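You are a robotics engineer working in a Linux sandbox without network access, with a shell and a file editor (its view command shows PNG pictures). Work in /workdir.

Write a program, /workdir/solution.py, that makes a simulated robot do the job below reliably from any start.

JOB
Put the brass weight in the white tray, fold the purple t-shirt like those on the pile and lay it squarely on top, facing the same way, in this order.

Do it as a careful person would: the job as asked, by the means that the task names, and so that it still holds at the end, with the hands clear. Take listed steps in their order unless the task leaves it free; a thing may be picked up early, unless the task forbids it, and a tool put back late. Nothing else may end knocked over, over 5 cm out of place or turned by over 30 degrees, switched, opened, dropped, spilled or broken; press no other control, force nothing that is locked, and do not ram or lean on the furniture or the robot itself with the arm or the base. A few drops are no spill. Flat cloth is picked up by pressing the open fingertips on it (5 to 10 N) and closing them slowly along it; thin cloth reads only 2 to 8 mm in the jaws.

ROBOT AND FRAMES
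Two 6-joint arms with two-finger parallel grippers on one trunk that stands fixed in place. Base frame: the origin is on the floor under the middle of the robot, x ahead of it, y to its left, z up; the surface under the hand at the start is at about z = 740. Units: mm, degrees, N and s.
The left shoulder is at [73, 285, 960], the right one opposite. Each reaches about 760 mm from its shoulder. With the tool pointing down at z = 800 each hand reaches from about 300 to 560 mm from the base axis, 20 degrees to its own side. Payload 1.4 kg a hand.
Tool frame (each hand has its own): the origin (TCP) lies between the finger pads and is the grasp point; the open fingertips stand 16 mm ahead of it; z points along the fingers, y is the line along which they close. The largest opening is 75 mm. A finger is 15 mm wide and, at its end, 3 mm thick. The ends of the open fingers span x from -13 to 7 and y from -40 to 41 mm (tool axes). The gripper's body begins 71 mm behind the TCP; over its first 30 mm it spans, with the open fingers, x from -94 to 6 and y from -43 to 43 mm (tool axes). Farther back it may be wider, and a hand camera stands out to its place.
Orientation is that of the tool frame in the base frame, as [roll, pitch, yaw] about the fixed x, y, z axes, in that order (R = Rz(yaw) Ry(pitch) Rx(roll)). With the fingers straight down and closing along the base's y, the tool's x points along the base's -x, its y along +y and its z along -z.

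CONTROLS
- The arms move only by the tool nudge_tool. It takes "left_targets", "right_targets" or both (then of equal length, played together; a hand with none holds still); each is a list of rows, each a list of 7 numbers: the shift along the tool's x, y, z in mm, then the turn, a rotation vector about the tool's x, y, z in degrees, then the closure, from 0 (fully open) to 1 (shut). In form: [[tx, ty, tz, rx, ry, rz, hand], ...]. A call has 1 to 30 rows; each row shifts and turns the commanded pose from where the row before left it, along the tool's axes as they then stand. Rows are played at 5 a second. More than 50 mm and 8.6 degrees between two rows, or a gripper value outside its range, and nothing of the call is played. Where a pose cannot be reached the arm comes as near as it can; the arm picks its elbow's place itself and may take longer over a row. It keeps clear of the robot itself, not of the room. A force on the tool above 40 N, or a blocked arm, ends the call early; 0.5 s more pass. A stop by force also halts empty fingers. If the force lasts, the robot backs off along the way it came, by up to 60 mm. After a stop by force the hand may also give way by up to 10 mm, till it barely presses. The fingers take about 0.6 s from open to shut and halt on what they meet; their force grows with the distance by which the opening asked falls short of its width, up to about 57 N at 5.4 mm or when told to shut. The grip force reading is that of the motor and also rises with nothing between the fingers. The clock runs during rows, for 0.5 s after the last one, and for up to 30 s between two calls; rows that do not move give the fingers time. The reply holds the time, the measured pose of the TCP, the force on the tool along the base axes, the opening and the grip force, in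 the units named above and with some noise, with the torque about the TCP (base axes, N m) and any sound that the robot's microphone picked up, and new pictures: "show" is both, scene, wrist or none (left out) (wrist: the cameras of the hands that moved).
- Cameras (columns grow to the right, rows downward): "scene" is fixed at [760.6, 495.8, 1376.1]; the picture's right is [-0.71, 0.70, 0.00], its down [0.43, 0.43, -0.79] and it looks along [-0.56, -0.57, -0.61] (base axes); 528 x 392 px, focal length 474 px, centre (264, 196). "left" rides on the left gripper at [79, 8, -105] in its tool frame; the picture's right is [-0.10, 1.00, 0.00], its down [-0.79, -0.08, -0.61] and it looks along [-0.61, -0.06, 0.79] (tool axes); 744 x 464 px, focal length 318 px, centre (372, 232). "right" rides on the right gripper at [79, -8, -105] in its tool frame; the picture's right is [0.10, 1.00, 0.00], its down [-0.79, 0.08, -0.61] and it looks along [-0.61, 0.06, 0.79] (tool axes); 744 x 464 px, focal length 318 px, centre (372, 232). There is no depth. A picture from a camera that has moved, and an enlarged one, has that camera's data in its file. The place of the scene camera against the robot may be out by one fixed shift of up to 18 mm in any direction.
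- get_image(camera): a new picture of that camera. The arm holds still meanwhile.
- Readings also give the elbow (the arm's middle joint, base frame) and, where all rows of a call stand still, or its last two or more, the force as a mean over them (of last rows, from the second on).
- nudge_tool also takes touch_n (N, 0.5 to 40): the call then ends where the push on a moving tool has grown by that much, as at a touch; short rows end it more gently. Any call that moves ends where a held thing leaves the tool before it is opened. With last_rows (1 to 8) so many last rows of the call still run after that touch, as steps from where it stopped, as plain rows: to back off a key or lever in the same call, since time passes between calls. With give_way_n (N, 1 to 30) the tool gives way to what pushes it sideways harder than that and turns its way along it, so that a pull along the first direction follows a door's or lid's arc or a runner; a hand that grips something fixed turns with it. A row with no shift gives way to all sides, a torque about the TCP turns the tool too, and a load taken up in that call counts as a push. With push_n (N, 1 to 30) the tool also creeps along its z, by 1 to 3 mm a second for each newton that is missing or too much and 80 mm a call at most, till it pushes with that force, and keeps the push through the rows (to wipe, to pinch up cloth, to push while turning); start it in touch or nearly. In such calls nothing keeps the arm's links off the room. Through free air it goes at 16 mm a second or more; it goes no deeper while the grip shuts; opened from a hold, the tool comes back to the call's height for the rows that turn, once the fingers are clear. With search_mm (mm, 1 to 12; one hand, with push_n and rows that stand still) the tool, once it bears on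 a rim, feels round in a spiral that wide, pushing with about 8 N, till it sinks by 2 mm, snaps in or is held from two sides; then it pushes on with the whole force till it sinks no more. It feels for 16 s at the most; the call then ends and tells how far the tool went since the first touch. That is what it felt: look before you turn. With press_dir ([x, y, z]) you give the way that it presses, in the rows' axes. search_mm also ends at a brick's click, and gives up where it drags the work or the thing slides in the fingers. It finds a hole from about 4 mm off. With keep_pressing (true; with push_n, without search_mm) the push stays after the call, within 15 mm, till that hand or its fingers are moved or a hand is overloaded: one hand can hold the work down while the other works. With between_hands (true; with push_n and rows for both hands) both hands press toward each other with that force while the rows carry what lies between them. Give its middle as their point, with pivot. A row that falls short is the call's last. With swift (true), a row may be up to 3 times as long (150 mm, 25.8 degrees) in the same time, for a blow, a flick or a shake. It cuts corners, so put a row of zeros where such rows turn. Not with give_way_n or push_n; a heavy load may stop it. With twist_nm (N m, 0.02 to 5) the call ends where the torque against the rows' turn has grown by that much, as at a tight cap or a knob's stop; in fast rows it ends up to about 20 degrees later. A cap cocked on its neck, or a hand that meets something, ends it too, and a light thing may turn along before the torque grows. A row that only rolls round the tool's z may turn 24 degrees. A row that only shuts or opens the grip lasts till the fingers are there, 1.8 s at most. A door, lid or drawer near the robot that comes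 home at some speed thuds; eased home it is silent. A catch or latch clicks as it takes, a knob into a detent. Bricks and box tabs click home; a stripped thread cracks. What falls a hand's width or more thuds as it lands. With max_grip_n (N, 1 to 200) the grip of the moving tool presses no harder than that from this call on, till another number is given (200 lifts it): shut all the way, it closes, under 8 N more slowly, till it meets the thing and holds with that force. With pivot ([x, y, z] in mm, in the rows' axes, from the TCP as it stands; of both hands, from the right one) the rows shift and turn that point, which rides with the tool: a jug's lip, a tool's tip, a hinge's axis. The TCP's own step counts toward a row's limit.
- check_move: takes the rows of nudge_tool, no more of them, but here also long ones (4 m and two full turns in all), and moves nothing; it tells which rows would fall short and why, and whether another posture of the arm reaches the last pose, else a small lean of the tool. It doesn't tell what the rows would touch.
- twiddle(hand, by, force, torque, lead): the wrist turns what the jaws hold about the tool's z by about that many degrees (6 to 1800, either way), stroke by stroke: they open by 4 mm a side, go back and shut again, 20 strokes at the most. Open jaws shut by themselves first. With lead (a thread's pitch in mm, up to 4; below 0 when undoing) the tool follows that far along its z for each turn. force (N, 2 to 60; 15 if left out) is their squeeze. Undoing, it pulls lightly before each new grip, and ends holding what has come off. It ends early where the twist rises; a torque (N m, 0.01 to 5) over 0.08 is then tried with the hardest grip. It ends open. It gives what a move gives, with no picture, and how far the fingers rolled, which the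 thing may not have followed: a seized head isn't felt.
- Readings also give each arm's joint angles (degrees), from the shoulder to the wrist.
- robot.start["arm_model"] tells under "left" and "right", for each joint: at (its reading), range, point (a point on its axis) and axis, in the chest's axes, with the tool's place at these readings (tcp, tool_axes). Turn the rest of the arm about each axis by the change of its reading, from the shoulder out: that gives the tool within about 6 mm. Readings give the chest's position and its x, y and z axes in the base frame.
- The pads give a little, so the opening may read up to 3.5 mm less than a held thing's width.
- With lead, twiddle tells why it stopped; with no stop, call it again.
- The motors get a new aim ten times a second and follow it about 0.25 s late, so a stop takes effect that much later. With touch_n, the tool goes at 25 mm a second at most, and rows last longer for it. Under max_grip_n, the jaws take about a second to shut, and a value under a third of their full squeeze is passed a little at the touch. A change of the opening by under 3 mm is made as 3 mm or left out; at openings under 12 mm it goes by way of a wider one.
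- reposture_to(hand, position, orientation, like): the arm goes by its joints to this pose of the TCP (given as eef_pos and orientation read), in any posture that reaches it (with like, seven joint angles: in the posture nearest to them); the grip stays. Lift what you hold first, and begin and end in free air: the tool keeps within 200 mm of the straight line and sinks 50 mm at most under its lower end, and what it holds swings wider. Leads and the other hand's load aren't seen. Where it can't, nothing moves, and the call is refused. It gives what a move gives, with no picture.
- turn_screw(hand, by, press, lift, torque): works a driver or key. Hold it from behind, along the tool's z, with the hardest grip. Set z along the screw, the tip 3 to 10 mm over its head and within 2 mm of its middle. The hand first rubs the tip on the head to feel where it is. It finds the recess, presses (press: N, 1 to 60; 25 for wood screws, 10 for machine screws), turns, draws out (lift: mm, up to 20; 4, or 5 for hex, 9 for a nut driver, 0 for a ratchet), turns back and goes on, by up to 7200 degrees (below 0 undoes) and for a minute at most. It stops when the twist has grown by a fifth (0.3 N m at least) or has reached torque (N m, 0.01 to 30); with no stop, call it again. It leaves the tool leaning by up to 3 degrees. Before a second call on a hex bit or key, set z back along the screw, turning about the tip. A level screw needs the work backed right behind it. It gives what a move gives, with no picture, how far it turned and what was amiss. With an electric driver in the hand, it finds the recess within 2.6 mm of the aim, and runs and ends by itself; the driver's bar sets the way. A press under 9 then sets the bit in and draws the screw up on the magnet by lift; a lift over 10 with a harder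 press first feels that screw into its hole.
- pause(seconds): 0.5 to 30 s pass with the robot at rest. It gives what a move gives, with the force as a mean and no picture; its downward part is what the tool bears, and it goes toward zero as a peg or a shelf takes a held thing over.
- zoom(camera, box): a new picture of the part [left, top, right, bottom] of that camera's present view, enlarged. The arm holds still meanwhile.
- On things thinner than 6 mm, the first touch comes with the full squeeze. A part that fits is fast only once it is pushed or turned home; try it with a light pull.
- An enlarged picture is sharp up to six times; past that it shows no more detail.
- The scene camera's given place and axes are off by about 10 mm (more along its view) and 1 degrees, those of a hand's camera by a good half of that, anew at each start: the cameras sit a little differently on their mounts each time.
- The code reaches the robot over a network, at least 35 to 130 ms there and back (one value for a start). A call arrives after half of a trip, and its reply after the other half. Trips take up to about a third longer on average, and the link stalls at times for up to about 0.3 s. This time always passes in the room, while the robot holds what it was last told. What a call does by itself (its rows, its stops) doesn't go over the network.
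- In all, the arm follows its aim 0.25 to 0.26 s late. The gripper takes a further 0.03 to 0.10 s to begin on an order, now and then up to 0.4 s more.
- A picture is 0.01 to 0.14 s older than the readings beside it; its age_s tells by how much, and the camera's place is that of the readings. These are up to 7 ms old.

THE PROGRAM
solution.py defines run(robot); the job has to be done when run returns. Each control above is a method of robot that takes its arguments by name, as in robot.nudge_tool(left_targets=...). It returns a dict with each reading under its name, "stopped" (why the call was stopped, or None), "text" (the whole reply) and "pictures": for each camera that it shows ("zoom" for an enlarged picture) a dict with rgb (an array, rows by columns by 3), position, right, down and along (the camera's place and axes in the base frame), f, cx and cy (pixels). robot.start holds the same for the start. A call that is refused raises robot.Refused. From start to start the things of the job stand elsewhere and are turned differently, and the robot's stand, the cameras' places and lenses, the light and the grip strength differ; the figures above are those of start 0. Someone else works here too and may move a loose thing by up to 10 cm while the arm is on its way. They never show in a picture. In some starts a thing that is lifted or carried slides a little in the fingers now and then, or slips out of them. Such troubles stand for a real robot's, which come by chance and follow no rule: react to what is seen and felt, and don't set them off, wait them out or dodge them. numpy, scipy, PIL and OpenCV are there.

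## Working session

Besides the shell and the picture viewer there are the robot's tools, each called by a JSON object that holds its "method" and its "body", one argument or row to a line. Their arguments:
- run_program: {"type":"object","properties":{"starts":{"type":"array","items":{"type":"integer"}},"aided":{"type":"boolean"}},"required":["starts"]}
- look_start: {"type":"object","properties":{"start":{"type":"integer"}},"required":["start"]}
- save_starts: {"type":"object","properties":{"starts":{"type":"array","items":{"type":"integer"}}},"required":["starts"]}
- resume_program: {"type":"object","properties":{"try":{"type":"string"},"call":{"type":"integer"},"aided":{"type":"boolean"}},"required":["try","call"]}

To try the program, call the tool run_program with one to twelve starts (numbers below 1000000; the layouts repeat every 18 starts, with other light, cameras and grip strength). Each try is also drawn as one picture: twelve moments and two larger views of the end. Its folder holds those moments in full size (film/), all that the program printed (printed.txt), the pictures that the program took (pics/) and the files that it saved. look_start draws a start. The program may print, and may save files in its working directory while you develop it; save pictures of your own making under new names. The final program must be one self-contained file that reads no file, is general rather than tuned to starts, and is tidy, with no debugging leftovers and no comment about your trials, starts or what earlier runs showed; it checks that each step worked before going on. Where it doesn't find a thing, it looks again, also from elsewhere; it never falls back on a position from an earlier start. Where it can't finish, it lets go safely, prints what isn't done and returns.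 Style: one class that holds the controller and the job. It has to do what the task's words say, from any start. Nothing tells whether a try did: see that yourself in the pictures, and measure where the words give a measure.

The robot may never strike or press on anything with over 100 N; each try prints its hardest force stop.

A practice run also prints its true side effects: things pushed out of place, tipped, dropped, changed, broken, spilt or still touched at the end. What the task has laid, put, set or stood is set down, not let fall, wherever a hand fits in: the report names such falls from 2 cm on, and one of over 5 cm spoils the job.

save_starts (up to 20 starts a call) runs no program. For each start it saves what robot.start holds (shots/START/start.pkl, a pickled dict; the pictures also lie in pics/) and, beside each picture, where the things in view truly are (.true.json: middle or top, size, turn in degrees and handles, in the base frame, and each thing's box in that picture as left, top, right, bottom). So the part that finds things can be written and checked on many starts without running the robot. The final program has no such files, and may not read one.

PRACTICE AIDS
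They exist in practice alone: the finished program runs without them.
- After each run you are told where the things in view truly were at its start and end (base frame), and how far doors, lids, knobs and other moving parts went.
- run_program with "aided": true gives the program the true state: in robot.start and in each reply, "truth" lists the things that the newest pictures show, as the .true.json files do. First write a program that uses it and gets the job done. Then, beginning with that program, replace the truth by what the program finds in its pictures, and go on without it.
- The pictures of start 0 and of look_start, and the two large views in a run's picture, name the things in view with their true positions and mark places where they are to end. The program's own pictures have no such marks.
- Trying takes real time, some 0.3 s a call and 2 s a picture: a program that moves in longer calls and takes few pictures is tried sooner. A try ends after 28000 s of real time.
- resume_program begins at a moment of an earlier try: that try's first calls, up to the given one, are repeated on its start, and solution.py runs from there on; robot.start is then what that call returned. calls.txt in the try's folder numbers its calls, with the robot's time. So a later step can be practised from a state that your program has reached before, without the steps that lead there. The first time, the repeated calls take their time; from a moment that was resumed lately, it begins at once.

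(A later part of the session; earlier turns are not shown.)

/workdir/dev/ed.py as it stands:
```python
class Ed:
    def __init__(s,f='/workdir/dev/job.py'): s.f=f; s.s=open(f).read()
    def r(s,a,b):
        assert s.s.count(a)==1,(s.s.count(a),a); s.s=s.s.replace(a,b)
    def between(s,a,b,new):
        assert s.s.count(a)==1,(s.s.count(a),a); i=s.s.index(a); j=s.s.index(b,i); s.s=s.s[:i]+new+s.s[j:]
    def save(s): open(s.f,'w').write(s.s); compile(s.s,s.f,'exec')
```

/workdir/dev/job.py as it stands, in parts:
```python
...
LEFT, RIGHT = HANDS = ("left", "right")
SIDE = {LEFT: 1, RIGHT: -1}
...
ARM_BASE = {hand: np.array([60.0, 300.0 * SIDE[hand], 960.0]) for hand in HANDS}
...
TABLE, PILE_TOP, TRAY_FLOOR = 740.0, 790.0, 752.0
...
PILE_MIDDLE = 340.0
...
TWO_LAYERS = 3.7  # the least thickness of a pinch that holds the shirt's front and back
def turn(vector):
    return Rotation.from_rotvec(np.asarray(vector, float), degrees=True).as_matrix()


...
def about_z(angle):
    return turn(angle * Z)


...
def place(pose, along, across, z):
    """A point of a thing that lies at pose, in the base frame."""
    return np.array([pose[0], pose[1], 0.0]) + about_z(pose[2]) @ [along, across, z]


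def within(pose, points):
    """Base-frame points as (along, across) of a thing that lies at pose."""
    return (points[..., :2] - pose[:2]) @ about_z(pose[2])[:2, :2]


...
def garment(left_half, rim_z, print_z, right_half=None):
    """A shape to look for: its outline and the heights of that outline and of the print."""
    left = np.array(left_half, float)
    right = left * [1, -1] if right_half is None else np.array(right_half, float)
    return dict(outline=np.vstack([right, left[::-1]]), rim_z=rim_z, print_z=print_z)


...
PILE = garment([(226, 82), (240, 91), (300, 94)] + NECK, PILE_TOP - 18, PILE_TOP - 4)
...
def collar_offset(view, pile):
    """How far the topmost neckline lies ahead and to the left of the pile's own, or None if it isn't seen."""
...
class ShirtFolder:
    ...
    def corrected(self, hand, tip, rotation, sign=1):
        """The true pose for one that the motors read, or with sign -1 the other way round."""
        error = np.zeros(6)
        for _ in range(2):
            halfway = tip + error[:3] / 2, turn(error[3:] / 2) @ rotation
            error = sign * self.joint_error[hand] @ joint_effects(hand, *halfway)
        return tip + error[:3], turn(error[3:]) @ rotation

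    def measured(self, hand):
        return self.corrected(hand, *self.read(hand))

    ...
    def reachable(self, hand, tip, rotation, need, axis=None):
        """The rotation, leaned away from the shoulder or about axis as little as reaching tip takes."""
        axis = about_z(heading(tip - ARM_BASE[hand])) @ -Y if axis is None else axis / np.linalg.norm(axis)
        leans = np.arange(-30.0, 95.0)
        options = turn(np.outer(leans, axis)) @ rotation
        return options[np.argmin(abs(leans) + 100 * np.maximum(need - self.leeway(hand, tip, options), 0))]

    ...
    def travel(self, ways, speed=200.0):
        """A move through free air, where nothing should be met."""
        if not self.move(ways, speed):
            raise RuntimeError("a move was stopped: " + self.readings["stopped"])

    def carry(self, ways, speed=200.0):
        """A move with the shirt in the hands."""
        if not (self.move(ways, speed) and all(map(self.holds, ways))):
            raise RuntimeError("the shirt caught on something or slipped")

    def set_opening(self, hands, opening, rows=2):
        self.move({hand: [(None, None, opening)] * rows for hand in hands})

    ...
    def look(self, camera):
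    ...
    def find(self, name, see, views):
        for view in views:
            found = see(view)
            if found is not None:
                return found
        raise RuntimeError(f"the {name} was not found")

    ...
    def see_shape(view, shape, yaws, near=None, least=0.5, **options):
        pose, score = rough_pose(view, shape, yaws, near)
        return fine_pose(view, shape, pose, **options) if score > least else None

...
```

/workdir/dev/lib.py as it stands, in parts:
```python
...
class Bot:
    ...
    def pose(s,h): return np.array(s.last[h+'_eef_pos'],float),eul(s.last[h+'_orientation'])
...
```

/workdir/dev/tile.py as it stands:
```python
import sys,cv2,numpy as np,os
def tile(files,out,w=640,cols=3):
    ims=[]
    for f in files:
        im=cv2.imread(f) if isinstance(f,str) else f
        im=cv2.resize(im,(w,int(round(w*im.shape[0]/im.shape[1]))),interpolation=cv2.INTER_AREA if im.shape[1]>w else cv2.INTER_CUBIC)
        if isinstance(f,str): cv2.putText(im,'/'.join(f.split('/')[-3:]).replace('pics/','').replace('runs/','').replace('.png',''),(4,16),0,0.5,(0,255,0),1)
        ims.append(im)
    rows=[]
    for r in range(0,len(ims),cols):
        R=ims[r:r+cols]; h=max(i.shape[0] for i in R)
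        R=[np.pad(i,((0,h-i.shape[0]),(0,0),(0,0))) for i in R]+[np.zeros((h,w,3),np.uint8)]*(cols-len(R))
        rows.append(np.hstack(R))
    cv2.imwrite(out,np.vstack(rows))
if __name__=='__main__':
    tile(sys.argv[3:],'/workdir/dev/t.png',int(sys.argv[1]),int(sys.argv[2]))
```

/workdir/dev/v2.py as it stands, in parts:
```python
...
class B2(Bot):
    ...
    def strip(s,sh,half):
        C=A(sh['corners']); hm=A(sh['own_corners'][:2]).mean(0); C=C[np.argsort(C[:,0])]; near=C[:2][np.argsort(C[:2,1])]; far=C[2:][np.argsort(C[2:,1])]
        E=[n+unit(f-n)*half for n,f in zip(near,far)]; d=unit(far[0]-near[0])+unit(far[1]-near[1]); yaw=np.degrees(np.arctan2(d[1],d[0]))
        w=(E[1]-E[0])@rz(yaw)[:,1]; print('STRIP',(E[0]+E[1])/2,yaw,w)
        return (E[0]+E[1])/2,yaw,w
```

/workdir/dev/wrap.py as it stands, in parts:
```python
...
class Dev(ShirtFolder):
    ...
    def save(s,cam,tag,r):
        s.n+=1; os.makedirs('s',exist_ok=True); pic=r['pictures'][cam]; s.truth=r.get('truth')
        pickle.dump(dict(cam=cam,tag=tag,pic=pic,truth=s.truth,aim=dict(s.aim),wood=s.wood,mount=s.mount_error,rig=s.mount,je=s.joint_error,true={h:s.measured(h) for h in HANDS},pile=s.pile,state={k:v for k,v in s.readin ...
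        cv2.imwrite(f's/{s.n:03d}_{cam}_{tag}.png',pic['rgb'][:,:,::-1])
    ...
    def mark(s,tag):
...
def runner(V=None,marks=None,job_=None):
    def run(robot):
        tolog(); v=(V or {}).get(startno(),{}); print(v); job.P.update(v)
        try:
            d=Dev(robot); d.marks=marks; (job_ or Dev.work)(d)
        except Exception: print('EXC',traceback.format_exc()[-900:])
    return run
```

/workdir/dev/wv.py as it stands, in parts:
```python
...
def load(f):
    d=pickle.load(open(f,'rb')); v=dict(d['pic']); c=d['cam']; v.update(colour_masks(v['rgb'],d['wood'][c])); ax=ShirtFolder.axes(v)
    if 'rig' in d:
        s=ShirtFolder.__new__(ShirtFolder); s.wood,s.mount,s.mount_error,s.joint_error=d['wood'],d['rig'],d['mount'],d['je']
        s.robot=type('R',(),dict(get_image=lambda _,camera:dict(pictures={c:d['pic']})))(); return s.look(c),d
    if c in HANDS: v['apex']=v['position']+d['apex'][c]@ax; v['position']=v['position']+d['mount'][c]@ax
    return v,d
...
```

```bash
cd /workdir/dev; python - <<'E'
from ed import Ed
e=Ed()
e.r("\n\n\ndef turn(vector)","\nP = dict()  #DEV\n\n\ndef turn(vector)")
e.r('''    view.update(error=guess''','''    view["fit"] = guess, usable.sum(), len(cog)  #DEV
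    view.update(error=guess''')
e.r('''        self.aim = {hand: (*self.corrected(hand, *self.sent''','''        self.note('joints', len(sights), *[e.round(1) for e in self.joint_error.values()])  #DEV
        self.aim = {hand: (*self.corrected(hand, *self.sent''')
e.r('''            # A slight bob''','''            if len(grips) > 1: self.mark('pressed')  #DEV
            # A slight bob''')
e.r('''            least = TWO_LAYERS if''','''            if len(grips) > 1: self.mark('closed')  #DEV
            least = TWO_LAYERS if''')
e.r('''            if seen is None:
                self.pile = self.find(''','''            self.note('pile', seen, self.pile)  #DEV
            if seen is None:
                self.pile = self.find(''')
e.r('''        for camera in (RIGHT, "scene"):
''','''        self.mark('strip')  #DEV
        for camera in (RIGHT, "scene"):
''')
e.r('''            if score > 0.5 and min''','''            self.note('strip', camera, score, view['fit'], [len(s) for s in sides])  #DEV
            if score > 0.5 and min''')
e.r('''                return pose, garment(''','''                self.note('edges', np.array([h[:2] for h in halves])[..., 1].ravel())  #DEV
                return pose, garment(''')
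e.r('''            if len(gaps) == 2:
''','''            self.note('skew', round(skew, 1), np.round(gaps, 1))  #DEV
            if len(gaps) == 2:
''')
e.r('''                shifts[hand] = (along *''','''                self.note('half', hand[0].upper(), round(along, 1), inset and round(inset))  #DEV
                shifts[hand] = (along *''')
e.r('''            self.carry(pair(pile, (100, PILE_TOP + 185), (-10, PILE_TOP + 110), (end, PILE_TOP + 26), twist=twist), 120)
''','''            self.mark('over')  #DEV
            self.carry(pair(pile, (100, PILE_TOP + 185), (-10, PILE_TOP + 110), (end, PILE_TOP + 26), twist=twist), 120)
            self.mark('landed')  #DEV
''')
e.r('''    def work(self):''','''    def mark(self, tag): pass  #DEV
    def note(self, *a): pass  #DEV
    def work(self):''')
e.r('''        view = self.look(LEFT)
        self.travel({LEFT: [(place(self.pile, 280''','''        self.mark('end')  #DEV
        view = self.look(LEFT)
        self.travel({LEFT: [(place(self.pile, 280''')
e.save()
E
cat > final.py <<'E'
s=''.join(l for l in open('/workdir/dev/job.py') if not l.rstrip().endswith('#DEV'))
assert "P[" not in s.replace("TIP[","").replace("STRIP[","") and 'mark(' not in s and 'note(' not in s and 'P.get' not in s
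compile(s,'s','exec'); open('/workdir/solution.py','w').write(s); print([(i+1,len(l)) for i,l in enumerate(s.split('\n')) if len(l)>120],s.count('\n'))
E
cat > x29.py <<'E'
from wrap import *
import wrap
def lay_on_pile(self, strip):
    tips = {hand: self.measured(hand)[0] for hand in HANDS}
    rotations = {hand: about_z(-strip[2]) @ self.aim[hand][1] for hand in HANDS}
    middle = np.r_[(tips[LEFT] + tips[RIGHT])[:2] / 2, strip[2]]
    half_span0 = within(middle, tips[LEFT])[1] + 13
    pile = np.r_[place(self.pile, PILE_MIDDLE, 0, 0)[:2], self.pile[2]]
    seen_pile = self.see_shape(self.look("scene"), PILE, [pile[2]], self.pile)
    self.note('seenpile',seen_pile,self.pile)
    def pair(pose, *stages, m={}):
        ways = {hand: [] for hand in HANDS}
        facing = about_z(pose[2])
        for (along, z, k), hand in product(stages, HANDS):
            tip = place(pose, along, 0, z) + (half_span0+m.get('pull',0)) * SIDE[hand] * facing[:, 1]
            rotation = facing @ about_z(-SIDE[hand]*m.get('cup',0)*k) @ turn(-k*m.get('pitch',0)*Y) @ turn(-SIDE[hand] * m.get('roll',20) * (z > PILE_TOP + 60) * X) @ rotations[hand]
            toward = np.cross(rotation[:, 2], tip - ARM_BASE[hand] + 120 * Z)
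            ways[hand].append((tip, self.reachable(hand, tip, rotation, 6, toward)))
        return ways
    self.carry(pair(middle, (0, TABLE + 120,0), (0, TABLE + 296,0)), 150)
    for i,m in enumerate(job.P['modes']):
        o=m.get('over',142)
        too_far = np.linalg.norm(place(pile, o, -half_span0, PILE_TOP + 215) - ARM_BASE[RIGHT]) - 735
        over = o - np.clip(too_far, 0, 35)
        if i: self.carry(pair(pile, (-10, PILE_TOP + 115,.5), (min(90,o-40), PILE_TOP + 200,1),m=m), 120)
        self.carry(pair(pile, (over - 15, PILE_TOP + 255,1), *[(over, PILE_TOP + 215,1)] * 6, m=m), 160)
        self.mark('over')
        self.carry(pair(pile, (o-42, PILE_TOP + 185,1), (-10, PILE_TOP + 110,.5), (-106, PILE_TOP + 26,0), m=m), 120)
        self.mark('landed')
        offset = None if seen_pile is None else collar_offset(pickle.load(open(sorted(__import__('glob').glob('s/*landedZ.pkl'))[-1],'rb'))['pic'], seen_pile)
        self.note('collar',offset,str(m).replace("'",'').replace(' ',''))
    self.set_opening(HANDS, 30, 1)
    back = about_z(pile[2]) @ -X
    self.travel({hand: [(tip - 25 * rotation[:, 2] + 10 * back,), (tip + [-20, 40 * SIDE[hand], 90],)] for hand, (tip, rotation, _) in self.aim.items()})
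Dev.lay_on_pile=lay_on_pile
E
cat > ../solution.py <<'E'
import sys; sys.path.insert(0,'/workdir/dev')
from x29 import *
A,B,C,D={},dict(pitch=45),dict(over=100),dict(pitch=45,over=115)
V={2027:[A,B,C,D],2021:[A,B,C,D]}
for i,k in enumerate([2028,2045,2046,2039,2038,2037,2063,2064,2057,2029]): V[k]=[[B,A,C,D],[D,A,B,C],[A,D,C,B]][i%3]
run=runner({k:dict(modes=v) for k,v in V.items()},marks=('strip','closed','over','landed','end'))
E
```

```text
(no output)
```

{"method": "run_program", "body": {
  "starts": [2027,2021,2028,2045,2046,2039,2038,2037,2063,2064,2057,2029],
  "aided": true
}}

```text
start 2027: the program ran to its end; ended at 152 s after 116 calls; force stops 0; side effects: none; picture: runs/029_start2027/film.png
truly, at the start (base frame, mm): brass weight middle [460.0, -69.0, 757.0], turned 61.0 degrees; white tray top [530.0, 293.0, 752.0], turned 88.0 degrees; purple t-shirt middle [579.0, -305.0, 742.0], its own corners (two of the hem, then the upper outer ends) [[348.0, -138.0, 742.0], [348.0, -471.0, 742.0], [694.0, -557.0, 743.0], [694.0, -53.0, 743.0]], the middle of its top edge [782.0, -305.0, 742.0], 100% lying open; folded purple t-shirt middle [517.0, 121.0, 779.0], turned -91.0 degrees; folded purple t-shirt middle [527.0, 123.0, 758.0], turned -94.0 degrees; shirt pile board middle [517.0, 176.0, 744.0], turned -92.0 degrees; white tray middle [530.0, 293.0, 759.0], turned -92.0 degrees
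truly, at the end (base frame, mm): brass weight middle [541.0, 292.0, 769.0], turned 101.0 degrees; white tray top [530.0, 293.0, 752.0], turned 88.0 degrees; purple t-shirt middle [501.0, 123.0, 802.0], its own corners (two of the hem, then the upper outer ends) [[603.0, 163.0, 794.0], [595.0, 90.0, 795.0], [562.0, 136.0, 796.0], [559.0, 87.0, 806.0]], the middle of its top edge [608.0, 120.0, 792.0], 28% lying open; white tray middle [530.0, 293.0, 759.0], turned -92.0 degrees; shirt pile board middle [517.0, 176.0, 744.0], turned -92.0 degrees; folded purple t-shirt middle [517.0, 121.0, 779.0], turned -91.0 degrees; folded purple t-shirt middle [528.0, 123.0, 758.0], turned -94.0 degrees

start 2021: the program ran to its end; ended at 169 s after 125 calls; force stops 0; side effects: none; picture: runs/029_start2021/film.png
truly, at the start (base frame, mm): brass weight middle [386.0, -4.0, 757.0], turned 71.0 degrees; white tray top [494.0, 400.0, 752.0], turned 86.0 degrees; purple t-shirt middle [579.0, -205.0, 742.0], its own corners (two of the hem, then the upper outer ends) [[348.0, -38.0, 742.0], [348.0, -371.0, 742.0], [694.0, -457.0, 743.0], [694.0, 48.0, 743.0]], the middle of its top edge [782.0, -205.0, 742.0], 100% lying open; folded purple t-shirt middle [476.0, 228.0, 779.0], turned -93.0 degrees; folded purple t-shirt middle [486.0, 228.0, 758.0], turned -96.0 degrees; shirt pile board middle [477.0, 283.0, 744.0], turned -94.0 degrees; white tray middle [494.0, 400.0, 759.0], turned -94.0 degrees
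truly, at the end (base frame, mm): brass weight middle [500.0, 403.0, 769.0], turned 124.0 degrees; white tray top [494.0, 400.0, 752.0], turned 86.0 degrees; purple t-shirt middle [466.0, 228.0, 803.0], its own corners (two of the hem, then the upper outer ends) [[551.0, 257.0, 802.0], [562.0, 186.0, 796.0], [511.0, 223.0, 794.0], [536.0, 208.0, 805.0]], the middle of its top edge [576.0, 222.0, 791.0], 29% lying open; white tray middle [494.0, 400.0, 759.0], turned -94.0 degrees; shirt pile board middle [477.0, 283.0, 744.0], turned -94.0 degrees; folded purple t-shirt middle [476.0, 228.0, 779.0], turned -93.0 degrees; folded purple t-shirt middle [486.0, 228.0, 758.0], turned -96.0 degrees

start 2028: the program ran to its end; ended at 143 s after 109 calls; force stops 0; side effects: none; picture: runs/029_start2028/film.png
truly, at the start (base frame, mm): brass weight middle [353.0, -55.0, 757.0], turned 84.0 degrees; white tray top [479.0, 350.0, 752.0], turned 102.0 degrees; purple t-shirt middle [529.0, -255.0, 742.0], its own corners (two of the hem, then the upper outer ends) [[298.0, -88.0, 742.0], [298.0, -421.0, 742.0], [644.0, -507.0, 743.0], [644.0, -2.0, 743.0]], the middle of its top edge [732.0, -255.0, 742.0], 100% lying open; folded purple t-shirt middle [509.0, 180.0, 779.0], turned -77.0 degrees; folded purple t-shirt middle [519.0, 192.0, 758.0], turned -80.0 degrees; shirt pile board middle [495.0, 233.0, 744.0], turned -78.0 degrees; white tray middle [479.0, 350.0, 759.0], turned -78.0 degrees
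truly, at the end (base frame, mm): brass weight middle [486.0, 349.0, 769.0], turned 144.0 degrees; white tray top [479.0, 350.0, 752.0], turned 102.0 degrees; purple t-shirt middle [490.0, 183.0, 803.0], its own corners (two of the hem, then the upper outer ends) [[576.0, 219.0, 799.0], [586.0, 167.0, 801.0], [547.0, 199.0, 802.0], [564.0, 147.0, 815.0]], the middle of its top edge [593.0, 208.0, 791.0], 27% lying open; white tray middle [479.0, 350.0, 759.0], turned -78.0 degrees; shirt pile board middle [495.0, 233.0, 744.0], turned -78.0 degrees; folded purple t-shirt middle [509.0, 180.0, 779.0], turned -77.0 degrees; folded purple t-shirt middle [520.0, 192.0, 758.0], turned -80.0 degrees

start 2045: the program ran to its end; ended at 173 s after 114 calls; force stops 0; side effects: none; picture: runs/029_start2045/film.png
truly, at the start (base frame, mm): brass weight middle [460.0, -69.0, 757.0], turned 61.0 degrees; white tray top [530.0, 293.0, 752.0], turned 88.0 degrees; purple t-shirt middle [579.0, -305.0, 742.0], its own corners (two of the hem, then the upper outer ends) [[348.0, -138.0, 742.0], [348.0, -471.0, 742.0], [694.0, -557.0, 743.0], [694.0, -53.0, 743.0]], the middle of its top edge [782.0, -305.0, 742.0], 100% lying open; folded purple t-shirt middle [517.0, 121.0, 779.0], turned -91.0 degrees; folded purple t-shirt middle [527.0, 123.0, 758.0], turned -94.0 degrees; shirt pile board middle [517.0, 176.0, 744.0], turned -92.0 degrees; white tray middle [530.0, 293.0, 759.0], turned -92.0 degrees
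truly, at the end (base frame, mm): brass weight middle [536.0, 294.0, 769.0], turned 104.0 degrees; white tray top [531.0, 294.0, 752.0], turned 88.0 degrees; purple t-shirt middle [500.0, 119.0, 806.0], its own corners (two of the hem, then the upper outer ends) [[556.0, 115.0, 793.0], [578.0, 78.0, 797.0], [554.0, 94.0, 806.0], [564.0, 69.0, 815.0]], the middle of its top edge [607.0, 137.0, 792.0], 27% lying open; white tray middle [531.0, 294.0, 759.0], turned -92.0 degrees; shirt pile board middle [517.0, 176.0, 744.0], turned -92.0 degrees; folded purple t-shirt middle [517.0, 121.0, 779.0], turned -91.0 degrees; folded purple t-shirt middle [528.0, 123.0, 758.0], turned -94.0 degrees

start 2046: the program ran to its end; ended at 139 s after 107 calls; force stops 0; side effects: none; picture: runs/029_start2046/film.png
truly, at the start (base frame, mm): brass weight middle [353.0, -55.0, 757.0], turned 84.0 degrees; white tray top [479.0, 350.0, 752.0], turned 102.0 degrees; purple t-shirt middle [529.0, -255.0, 742.0], its own corners (two of the hem, then the upper outer ends) [[298.0, -88.0, 742.0], [298.0, -421.0, 742.0], [644.0, -507.0, 743.0], [644.0, -2.0, 743.0]], the middle of its top edge [732.0, -255.0, 742.0], 100% lying open; folded purple t-shirt middle [509.0, 180.0, 779.0], turned -77.0 degrees; folded purple t-shirt middle [519.0, 192.0, 758.0], turned -80.0 degrees; shirt pile board middle [495.0, 233.0, 744.0], turned -78.0 degrees; white tray middle [479.0, 350.0, 759.0], turned -78.0 degrees
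truly, at the end (base frame, mm): brass weight middle [488.0, 350.0, 769.0], turned 141.0 degrees; white tray top [479.0, 350.0, 752.0], turned 102.0 degrees; purple t-shirt middle [491.0, 176.0, 803.0], its own corners (two of the hem, then the upper outer ends) [[561.0, 207.0, 792.0], [594.0, 172.0, 793.0], [546.0, 190.0, 796.0], [561.0, 155.0, 808.0]], the middle of its top edge [588.0, 209.0, 793.0], 27% lying open; white tray middle [479.0, 350.0, 759.0], turned -78.0 degrees; shirt pile board middle [495.0, 233.0, 744.0], turned -78.0 degrees; folded purple t-shirt middle [509.0, 180.0, 779.0], turned -77.0 degrees; folded purple t-shirt middle [520.0, 192.0, 758.0], turned -80.0 degrees

start 2039: the program ran to its end; ended at 170 s after 121 calls; force stops 0; side effects: none; picture: runs/029_start2039/film.png
truly, at the start (base frame, mm): brass weight middle [386.0, -4.0, 757.0], turned 71.0 degrees; white tray top [494.0, 399.0, 752.0], turned 86.0 degrees; purple t-shirt middle [579.0, -205.0, 742.0], its own corners (two of the hem, then the upper outer ends) [[348.0, -38.0, 742.0], [348.0, -371.0, 742.0], [694.0, -457.0, 743.0], [694.0, 47.0, 743.0]], the middle of its top edge [782.0, -205.0, 742.0], 100% lying open; folded purple t-shirt middle [476.0, 228.0, 779.0], turned -93.0 degrees; folded purple t-shirt middle [486.0, 227.0, 758.0], turned -96.0 degrees; shirt pile board middle [477.0, 282.0, 744.0], turned -94.0 degrees; white tray middle [494.0, 399.0, 759.0], turned -94.0 degrees
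truly, at the end (base frame, mm): brass weight middle [500.0, 404.0, 769.0], turned 127.0 degrees; white tray top [494.0, 399.0, 752.0], turned 86.0 degrees; purple t-shirt middle [458.0, 236.0, 802.0], its own corners (two of the hem, then the upper outer ends) [[566.0, 291.0, 793.0], [565.0, 205.0, 796.0], [500.0, 248.0, 795.0], [512.0, 192.0, 812.0]], the middle of its top edge [567.0, 229.0, 796.0], 28% lying open; white tray middle [494.0, 399.0, 759.0], turned -94.0 degrees; shirt pile board middle [477.0, 282.0, 744.0], turned -94.0 degrees; folded purple t-shirt middle [476.0, 228.0, 779.0], turned -93.0 degrees; folded purple t-shirt middle [486.0, 228.0, 758.0], turned -96.0 degrees

start 2038: the program ran to its end; ended at 198 s after 148 calls; force stops 0; side effects: none; picture: runs/029_start2038/film.png
truly, at the start (base frame, mm): brass weight middle [471.0, -148.0, 757.0], turned 90.0 degrees; white tray top [526.0, 241.0, 752.0], turned 83.0 degrees; purple t-shirt middle [579.0, -355.0, 742.0], its own corners (two of the hem, then the upper outer ends) [[348.0, -188.0, 742.0], [348.0, -521.0, 742.0], [694.0, -607.0, 743.0], [694.0, -103.0, 743.0]], the middle of its top edge [782.0, -355.0, 742.0], 100% lying open; folded purple t-shirt middle [499.0, 71.0, 779.0], turned -96.0 degrees; folded purple t-shirt middle [509.0, 68.0, 758.0], turned -99.0 degrees; shirt pile board middle [503.0, 125.0, 744.0], turned -97.0 degrees; white tray middle [526.0, 241.0, 759.0], turned -97.0 degrees
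truly, at the end (base frame, mm): brass weight middle [534.0, 235.0, 769.0], turned 127.0 degrees; white tray top [526.0, 241.0, 752.0], turned 83.0 degrees; purple t-shirt middle [477.0, 74.0, 803.0], its own corners (two of the hem, then the upper outer ends) [[548.0, 84.0, 792.0], [548.0, 24.0, 794.0], [534.0, 102.0, 805.0], [548.0, 29.0, 802.0]], the middle of its top edge [588.0, 63.0, 793.0], 28% lying open; white tray middle [526.0, 241.0, 759.0], turned -97.0 degrees; shirt pile board middle [503.0, 125.0, 744.0], turned -97.0 degrees; folded purple t-shirt middle [500.0, 71.0, 779.0], turned -96.0 degrees; folded purple t-shirt middle [510.0, 68.0, 758.0], turned -98.0 degrees

start 2037: the program ran to its end; ended at 193 s after 144 calls; force stops 0; side effects: none; picture: runs/029_start2037/film.png
truly, at the start (base frame, mm): brass weight middle [297.0, -169.0, 757.0], turned 67.0 degrees; white tray top [501.0, 200.0, 752.0], turned 93.0 degrees; purple t-shirt middle [529.0, -405.0, 742.0], its own corners (two of the hem, then the upper outer ends) [[298.0, -238.0, 742.0], [298.0, -571.0, 742.0], [644.0, -657.0, 743.0], [644.0, -153.0, 743.0]], the middle of its top edge [732.0, -405.0, 742.0], 100% lying open; folded purple t-shirt middle [505.0, 27.0, 779.0], turned -86.0 degrees; folded purple t-shirt middle [517.0, 34.0, 758.0], turned -88.0 degrees; shirt pile board middle [499.0, 82.0, 744.0], turned -87.0 degrees; white tray middle [501.0, 200.0, 759.0], turned -87.0 degrees
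truly, at the end (base frame, mm): brass weight middle [509.0, 199.0, 769.0], turned 104.0 degrees; white tray top [501.0, 200.0, 752.0], turned 93.0 degrees; purple t-shirt middle [476.0, 24.0, 801.0], its own corners (two of the hem, then the upper outer ends) [[568.0, 29.0, 793.0], [563.0, -10.0, 797.0], [547.0, -8.0, 798.0], [560.0, 28.0, 803.0]], the middle of its top edge [579.0, 54.0, 795.0], 29% lying open; white tray middle [501.0, 200.0, 759.0], turned -87.0 degrees; shirt pile board middle [499.0, 82.0, 744.0], turned -87.0 degrees; folded purple t-shirt middle [506.0, 27.0, 779.0], turned -85.0 degrees; folded purple t-shirt middle [518.0, 34.0, 758.0], turned -88.0 degrees

start 2063: the program ran to its end; ended at 156 s after 114 calls; force stops 0; side effects: none; picture: runs/029_start2063/film.png
truly, at the start (base frame, mm): brass weight middle [460.0, -69.0, 757.0], turned 61.0 degrees; white tray top [530.0, 293.0, 752.0], turned 88.0 degrees; purple t-shirt middle [579.0, -305.0, 742.0], its own corners (two of the hem, then the upper outer ends) [[348.0, -138.0, 742.0], [348.0, -471.0, 742.0], [694.0, -557.0, 743.0], [694.0, -53.0, 743.0]], the middle of its top edge [782.0, -305.0, 742.0], 100% lying open; folded purple t-shirt middle [517.0, 121.0, 779.0], turned -91.0 degrees; folded purple t-shirt middle [527.0, 123.0, 758.0], turned -94.0 degrees; shirt pile board middle [517.0, 176.0, 744.0], turned -92.0 degrees; white tray middle [530.0, 293.0, 759.0], turned -92.0 degrees
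truly, at the end (base frame, mm): brass weight middle [541.0, 298.0, 769.0], turned 103.0 degrees; white tray top [530.0, 293.0, 752.0], turned 88.0 degrees; purple t-shirt middle [501.0, 124.0, 801.0], its own corners (two of the hem, then the upper outer ends) [[601.0, 161.0, 797.0], [594.0, 74.0, 797.0], [553.0, 124.0, 796.0], [552.0, 76.0, 807.0]], the middle of its top edge [614.0, 128.0, 792.0], 30% lying open; white tray middle [530.0, 293.0, 759.0], turned -92.0 degrees; shirt pile board middle [517.0, 176.0, 744.0], turned -92.0 degrees; folded purple t-shirt middle [517.0, 121.0, 779.0], turned -91.0 degrees; folded purple t-shirt middle [528.0, 123.0, 758.0], turned -94.0 degrees

start 2064: the program ran to its end; ended at 137 s after 105 calls; force stops 0; side effects: none; picture: runs/029_start2064/film.png
truly, at the start (base frame, mm): brass weight middle [353.0, -55.0, 757.0], turned 84.0 degrees; white tray top [479.0, 350.0, 752.0], turned 102.0 degrees; purple t-shirt middle [529.0, -255.0, 742.0], its own corners (two of the hem, then the upper outer ends) [[298.0, -88.0, 742.0], [298.0, -421.0, 742.0], [644.0, -507.0, 743.0], [644.0, -3.0, 743.0]], the middle of its top edge [732.0, -255.0, 742.0], 100% lying open; folded purple t-shirt middle [509.0, 180.0, 779.0], turned -77.0 degrees; folded purple t-shirt middle [519.0, 192.0, 758.0], turned -80.0 degrees; shirt pile board middle [495.0, 233.0, 744.0], turned -78.0 degrees; white tray middle [479.0, 350.0, 759.0], turned -78.0 degrees
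truly, at the end (base frame, mm): brass weight middle [486.0, 356.0, 769.0], turned 145.0 degrees; white tray top [479.0, 350.0, 752.0], turned 102.0 degrees; purple t-shirt middle [488.0, 181.0, 805.0], its own corners (two of the hem, then the upper outer ends) [[555.0, 207.0, 795.0], [565.0, 176.0, 793.0], [553.0, 190.0, 797.0], [558.0, 150.0, 817.0]], the middle of its top edge [588.0, 214.0, 796.0], 27% lying open; white tray middle [479.0, 350.0, 759.0], turned -78.0 degrees; shirt pile board middle [495.0, 233.0, 744.0], turned -78.0 degrees; folded purple t-shirt middle [509.0, 180.0, 779.0], turned -77.0 degrees; folded purple t-shirt middle [520.0, 192.0, 758.0], turned -80.0 degrees

start 2057: the program ran to its end; ended at 161 s after 115 calls; force stops 0; side effects: none; picture: runs/029_start2057/film.png
truly, at the start (base frame, mm): brass weight middle [386.0, -4.0, 757.0], turned 71.0 degrees; white tray top [494.0, 399.0, 752.0], turned 86.0 degrees; purple t-shirt middle [579.0, -205.0, 742.0], its own corners (two of the hem, then the upper outer ends) [[348.0, -38.0, 742.0], [348.0, -371.0, 742.0], [694.0, -457.0, 743.0], [694.0, 47.0, 743.0]], the middle of its top edge [782.0, -205.0, 742.0], 100% lying open; folded purple t-shirt middle [476.0, 228.0, 779.0], turned -93.0 degrees; folded purple t-shirt middle [486.0, 227.0, 758.0], turned -96.0 degrees; shirt pile board middle [477.0, 282.0, 744.0], turned -94.0 degrees; white tray middle [494.0, 399.0, 759.0], turned -94.0 degrees
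truly, at the end (base frame, mm): brass weight middle [499.0, 405.0, 769.0], turned 127.0 degrees; white tray top [494.0, 400.0, 752.0], turned 86.0 degrees; purple t-shirt middle [463.0, 238.0, 803.0], its own corners (two of the hem, then the upper outer ends) [[549.0, 260.0, 798.0], [559.0, 199.0, 801.0], [519.0, 229.0, 794.0], [518.0, 193.0, 805.0]], the middle of its top edge [577.0, 237.0, 791.0], 28% lying open; white tray middle [494.0, 400.0, 759.0], turned -94.0 degrees; shirt pile board middle [477.0, 282.0, 744.0], turned -94.0 degrees; folded purple t-shirt middle [476.0, 228.0, 779.0], turned -93.0 degrees; folded purple t-shirt middle [486.0, 228.0, 758.0], turned -96.0 degrees

start 2029: the program ran to its end; ended at 148 s after 110 calls; force stops 0; side effects: none; picture: runs/029_start2029/film.png
truly, at the start (base frame, mm): brass weight middle [324.0, -23.0, 757.0], turned 72.0 degrees; white tray top [469.0, 348.0, 752.0], turned 84.0 degrees; purple t-shirt middle [529.0, -255.0, 742.0], its own corners (two of the hem, then the upper outer ends) [[298.0, -88.0, 742.0], [298.0, -421.0, 742.0], [644.0, -507.0, 743.0], [644.0, -3.0, 743.0]], the middle of its top edge [732.0, -255.0, 742.0], 100% lying open; folded purple t-shirt middle [445.0, 177.0, 779.0], turned -95.0 degrees; folded purple t-shirt middle [455.0, 175.0, 758.0], turned -98.0 degrees; shirt pile board middle [448.0, 231.0, 744.0], turned -96.0 degrees; white tray middle [469.0, 348.0, 759.0], turned -96.0 degrees
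truly, at the end (base frame, mm): brass weight middle [473.0, 347.0, 769.0], turned 130.0 degrees; white tray top [469.0, 348.0, 752.0], turned 84.0 degrees; purple t-shirt middle [423.0, 181.0, 803.0], its own corners (two of the hem, then the upper outer ends) [[513.0, 182.0, 802.0], [519.0, 131.0, 795.0], [475.0, 153.0, 799.0], [488.0, 146.0, 807.0]], the middle of its top edge [529.0, 176.0, 792.0], 29% lying open; white tray middle [469.0, 348.0, 759.0], turned -96.0 degrees; shirt pile board middle [448.0, 231.0, 744.0], turned -96.0 degrees; folded purple t-shirt middle [446.0, 177.0, 779.0], turned -95.0 degrees; folded purple t-shirt middle [456.0, 175.0, 758.0], turned -97.0 degrees
```

```bash
cd /workdir; python dev/rl.py 029 | sed 's/{modes.*\]} yaw/yaw/'; grep -h "seenpile" runs/029_*/log.txt; cat > dev/zs.py <<'E'
import sys,glob,cv2,numpy as np; sys.path.insert(0,'/workdir/dev')
from tile import tile
run,W,cols=sys.argv[1],int(sys.argv[2]),int(sys.argv[3]); ims=[]
for k in sys.argv[4:]:
    for i,f in enumerate(sorted(glob.glob(f'/workdir/runs/{run}_start{k}/s/*landedZ.png'))):
        im=cv2.imread(f); h,w=im.shape[:2]; im=im[int(h*.05):int(h*.92),int(w*.1):int(w*.9)]
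        im=(255*(im/255.)**.7).astype(np.uint8); cv2.putText(im,f'{k}.{i}',(4,24),0,.9,(0,255,0),2); ims.append(im)
tile(ims,'/workdir/dev/t.png',W,cols)
E
python dev/zs.py 029 235 8 2027 2021 2028 2045 2046 2039 2038 2037 2063 2064 2057 2029
```

```text
029 2021 yaw 6.2/5.6 hem [97,-95] sh [89,-87] own [38,-40] W 178 -2.4/29 -2.4/32 skew 3.9 [ 2.7 -7.4]  
    [10. 2.] {} -> near [[-90,85],[-79,-92]] far [[84,107],[101,-85]] neck [100,-1] hem [[59,39],[52,-20]]
    [2. 0.] {pitch:45} -> near [[-94,79],[-80,-89]] far [[61,114],[94,-90]] neck [95,0] hem [[75,44],[82,-30]]
    [ 8. -6.] {over:100} -> near [[-99,79],[-78,-94]] far [[84,103],[90,-103]] neck [99,-5] hem [[63,20],[65,-38]]
    [8. 0.] {pitch:45,over:115} -> near [[-91,84],[-76,-92]] far [[84,110],[95,-99]] neck [100,-1] hem [[72,33],[87,-37]]
029 2027 yaw 5.7/4.7 hem [82,-86] sh [86,-90] own [16,-22] W 180 -1.3/32 -1.3/32 skew 2.4 [ 2.1 -4.8]  
    [24. 26.] {} -> near [[-99,86],[-90,-86]] far [[83,99],[84,-85]] neck [84,11] hem [[77,30],[55,0]]
    None {pitch:45} -> near [[-92,85],[-94,-86]] far [[81,94],[75,-101]] neck [89,-1] hem [[90,37],[77,-26]]
    [ 6. 10.] {over:100} -> near [[-100,88],[-91,-86]] far [[76,103],[86,-88]] neck [88,8] hem [[71,35],[56,-27]]
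    [ 2. -2.] {pitch:45,over:115} -> near [[-94,89],[-95,-86]] far [[80,100],[76,-109]] neck [91,1] hem [[85,43],[79,-30]]
029 2028 yaw 3.1/3.2 hem [90,-86] sh [85,-81] own [21,-26] W 174 -2.0/33 -2.0/32 skew -3.3 [-1. -3.]  
    [ 4. 18.] {pitch:45} -> near [[-102,85],[-102,-77]] far [[91,100],[90,-77]] neck [93,11] hem [[64,11],[58,-28]]
    [-4. 6.] {} -> near [[-103,87],[-102,-76]] far [[96,90],[87,-84]] neck [92,2] hem [[56,12],[57,-10]]
    [-8. 24.] {over:100} -> near [[-106,86],[-102,-77]] far [[85,95],[89,-77]] neck [81,11] hem [[39,16],[50,-13]]
    [ 2. 14.] {pitch:45,over:115} -> near [[-101,87],[-100,-77]] far [[88,99],[90,-80]] neck [89,8] hem [[74,23],[72,-30]]
029 2029 yaw 2.7/3.7 hem [85,-83] sh [86,-84] own [15,-23] W 177 -3.1/34 -3.1/33 skew -2.0 [-6.6  0.4]  
    [-12. 12.] {pitch:45} -> near [[-101,84],[-100,-86]] far [[74,103],[74,-91]] neck [82,7] hem [[63,3],[77,-28]]
    [-10. 16.] {} -> near [[-101,88],[-99,-82]] far [[77,105],[76,-89]] neck [82,9] hem [[52,8],[70,-34]]
    [-12. 12.] {over:100} -> near [[-103,85],[-102,-82]] far [[75,105],[78,-91]] neck [79,7] hem [[57,0],[67,-46]]
    [-10. 12.] {pitch:45,over:115} -> near [[-103,84],[-99,-85]] far [[76,105],[74,-100]] neck [83,6] hem [[67,11],[77,-38]]
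029 2037 yaw -2.4/-0.7 hem [83,-98] sh [77,-91] own [19,-37] W 170 -0.0/30 -0.0/32 skew -3.1 [-5.4  5.3]  ['ENDED stopped in row 5 (l']
    [-10. 22.] {} -> near [[-103,80],[-104,-85]] far [[75,97],[78,-85]] neck [81,5] hem [[35,8],[31,-29]]
    [-20. 30.] {pitch:45,over:115} -> near [[-105,80],[-114,-80]] far [[68,110],[76,-93]] neck [82,12] hem [[55,0],[43,-41]]
    [-8. 26.] {over:100} -> near [[-105,80],[-111,-81]] far [[66,117],[71,-99]] neck [82,13] hem [[29,-3],[29,-29]]
    [-20. 36.] {pitch:45} -> near [[-103,83],[-112,-81]] far [[50,120],[67,-103]] neck [76,20] hem [[62,-3],[55,-42]]
029 2038 yaw 1.4/1.4 hem [85,-88] sh [87,-90] own [22,-31] W 173 1.8/34 1.8/32 skew 0.6 [ 4.3 -0.7]  
    [ 6. -12.] {pitch:45,over:115} -> near [[-95,82],[-102,-87]] far [[94,88],[75,-106]] neck [94,-7] hem [[67,13],[61,-34]]
    [6. 4.] {} -> near [[-100,82],[-99,-88]] far [[88,101],[87,-95]] neck [96,4] hem [[63,15],[66,-34]]
    [-2. 0.] {pitch:45} -> near [[-95,83],[-101,-87]] far [[79,102],[79,-98]] neck [90,2] hem [[76,21],[70,-32]]
    [6. 0.] {over:100} -> near [[-101,84],[-99,-89]] far [[79,105],[86,-94]] neck [88,1] hem [[46,18],[53,-42]]
029 2039 yaw 4.1/1.8 hem [109,-74] sh [89,-54] own [48,-14] W 180 -1.5/34 -1.5/32 skew 7.3 [ 5.4 -8.4]  
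    [-8. 2.] {pitch:45} -> near [[-95,90],[-88,-92]] far [[69,114],[90,-72]] neck [91,5] hem [[86,64],[87,-15]]
    [-2. 2.] {} -> near [[-95,91],[-87,-93]] far [[93,89],[100,-65]] neck [95,4] hem [[78,60],[91,-15]]
    [ -4. -12.] {over:100} -> near [[-95,89],[-88,-95]] far [[94,77],[94,-81]] neck [92,-12] hem [[79,38],[79,-30]]
    [-14. 6.] {pitch:45,over:115} -> near [[-97,90],[-88,-93]] far [[66,111],[97,-65]] neck [90,6] hem [[87,68],[90,-18]]
029 2045 yaw 4.2/3.9 hem [89,-89] sh [88,-88] own [27,-29] W 177 -0.1/30 -0.1/32 skew 3.4 [ 7.5 -7.8]  
    [-10. 16.] {pitch:45,over:115} -> near [[-100,81],[-93,-85]] far [[84,100],[93,-80]] neck [92,19] hem [[68,7],[71,-26]]
    [-6. 4.] {} -> near [[-101,82],[-90,-86]] far [[90,103],[95,-86]] neck [98,13] hem [[55,6],[74,-31]]
    [ 0. 26.] {pitch:45} -> near [[-96,83],[-92,-85]] far [[81,109],[83,-90]] neck [92,23] hem [[74,5],[78,-41]]
    [-10. 10.] {over:100} -> near [[-99,83],[-91,-85]] far [[88,102],[91,-81]] neck [88,17] hem [[38,-5],[61,-42]]
029 2046 yaw 2.6/3.1 hem [93,-93] sh [86,-85] own [26,-33] W 170 0.7/32 0.7/33 skew -4.5 [-1.4  2.8]  
    [6. 6.] {} -> near [[-106,80],[-107,-74]] far [[85,95],[93,-83]] neck [91,7] hem [[47,38],[43,10]]
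    [ 4. 16.] {pitch:45,over:115} -> near [[-102,79],[-109,-76]] far [[74,104],[88,-92]] neck [88,8] hem [[61,15],[74,-14]]
    [28. 6.] {over:100} -> near [[-108,79],[-108,-77]] far [[85,94],[89,-93]] neck [83,7] hem [[36,30],[62,8]]
    [-8. 10.] {pitch:45} -> near [[-100,78],[-102,-79]] far [[73,104],[89,-98]] neck [83,10] hem [[57,15],[81,-26]]
029 2057 yaw 3.8/1.9 hem [93,-86] sh [86,-79] own [35,-23] W 179 3.6/34 3.6/29 skew 1.8 [11.7 -4.5]  
    [-4. 20.] {} -> near [[-93,88],[-84,-85]] far [[99,99],[103,-68]] neck [102,13] hem [[56,21],[57,-12]]
    [-4. 20.] {pitch:45,over:115} -> near [[-93,87],[-84,-87]] far [[96,100],[100,-78]] neck [103,12] hem [[63,33],[79,-15]]
    [-4. 20.] {over:100} -> near [[-95,88],[-93,-90]] far [[98,96],[95,-90]] neck [104,6] hem [[59,21],[61,-42]]
    [-4. 16.] {pitch:45} -> near [[-93,86],[-83,-88]] far [[87,104],[98,-86]] neck [100,14] hem [[70,36],[84,-25]]
029 2063 yaw 3.3/3.6 hem [84,-112] sh [80,-108] own [17,-67] W 186 -0.1/29 -0.1/30 skew 2.6 [ 6.2 -6.4]  
    [ 0. 36.] {pitch:45} -> near [[-88,97],[-97,-87]] far [[83,103],[71,-100]] neck [95,19] hem [[85,19],[68,-43]]
    [-16. 38.] {} -> near [[-95,97],[-93,-86]] far [[86,104],[76,-100]] neck [92,19] hem [[66,30],[60,-25]]
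    [-14. 26.] {over:100} -> near [[-94,99],[-98,-84]] far [[92,94],[67,-108]] neck [85,17] hem [[61,29],[60,-34]]
    [ 6. 16.] {pitch:45,over:115} -> near [[-89,96],[-95,-87]] far [[95,96],[69,-107]] neck [97,9] hem [[83,40],[78,-46]]
029 2064 yaw 2.2/2.4 hem [85,-82] sh [83,-80] own [18,-22] W 174 -2.9/34 -2.9/32 skew -1.1 [-3.5 -2.4]  
    [ 2. 24.] {pitch:45,over:115} -> near [[-98,92],[-102,-74]] far [[78,110],[90,-79]] neck [91,19] hem [[58,17],[56,-23]]
    [-2. 30.] {} -> near [[-103,93],[-102,-73]] far [[77,114],[88,-77]] neck [87,20] hem [[54,32],[45,-7]]
    [ 0. 34.] {pitch:45} -> near [[-99,92],[-102,-75]] far [[80,110],[90,-85]] neck [90,22] hem [[69,21],[65,-16]]
    [-18. 32.] {over:100} -> near [[-103,92],[-103,-76]] far [[76,109],[81,-96]] neck [85,15] hem [[51,16],[54,-16]]
NOTE seenpile [148.1 223.9  -1.8] [144.7 247.2  -3.2]
NOTE seenpile [161.3 121.8  -1.6] [188.1 138.7  -2.7]
NOTE seenpile [167.2  97.9   8.4] [179.8 107.9  12.9]
NOTE seenpile [112.4 194.7  -3.3] [108.9 205.1  -4.5]
NOTE seenpile [160.1  -1.    4.2] [166.4   1.6   4.6]
NOTE seenpile [169.8  87.7  -5.5] [167.5 103.5  -6.1]
NOTE seenpile [138.5 263.9  -3.9] [143.2 251.5  -3.6]
NOTE seenpile [163.1 142.6   0.5] [187.2 129.5  -1.1]
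NOTE seenpile [160.3  96.1  12.8] [179.4 107.5  12.9]
NOTE seenpile [127.5 260.4  -3.8] [145.3 251.9  -4.1]
NOTE seenpile [183.1 135.8  -1. ] [188.9 129.8  -1.4]
NOTE seenpile [161.9 113.8  13.9] [179.2 109.9  12.7]
```

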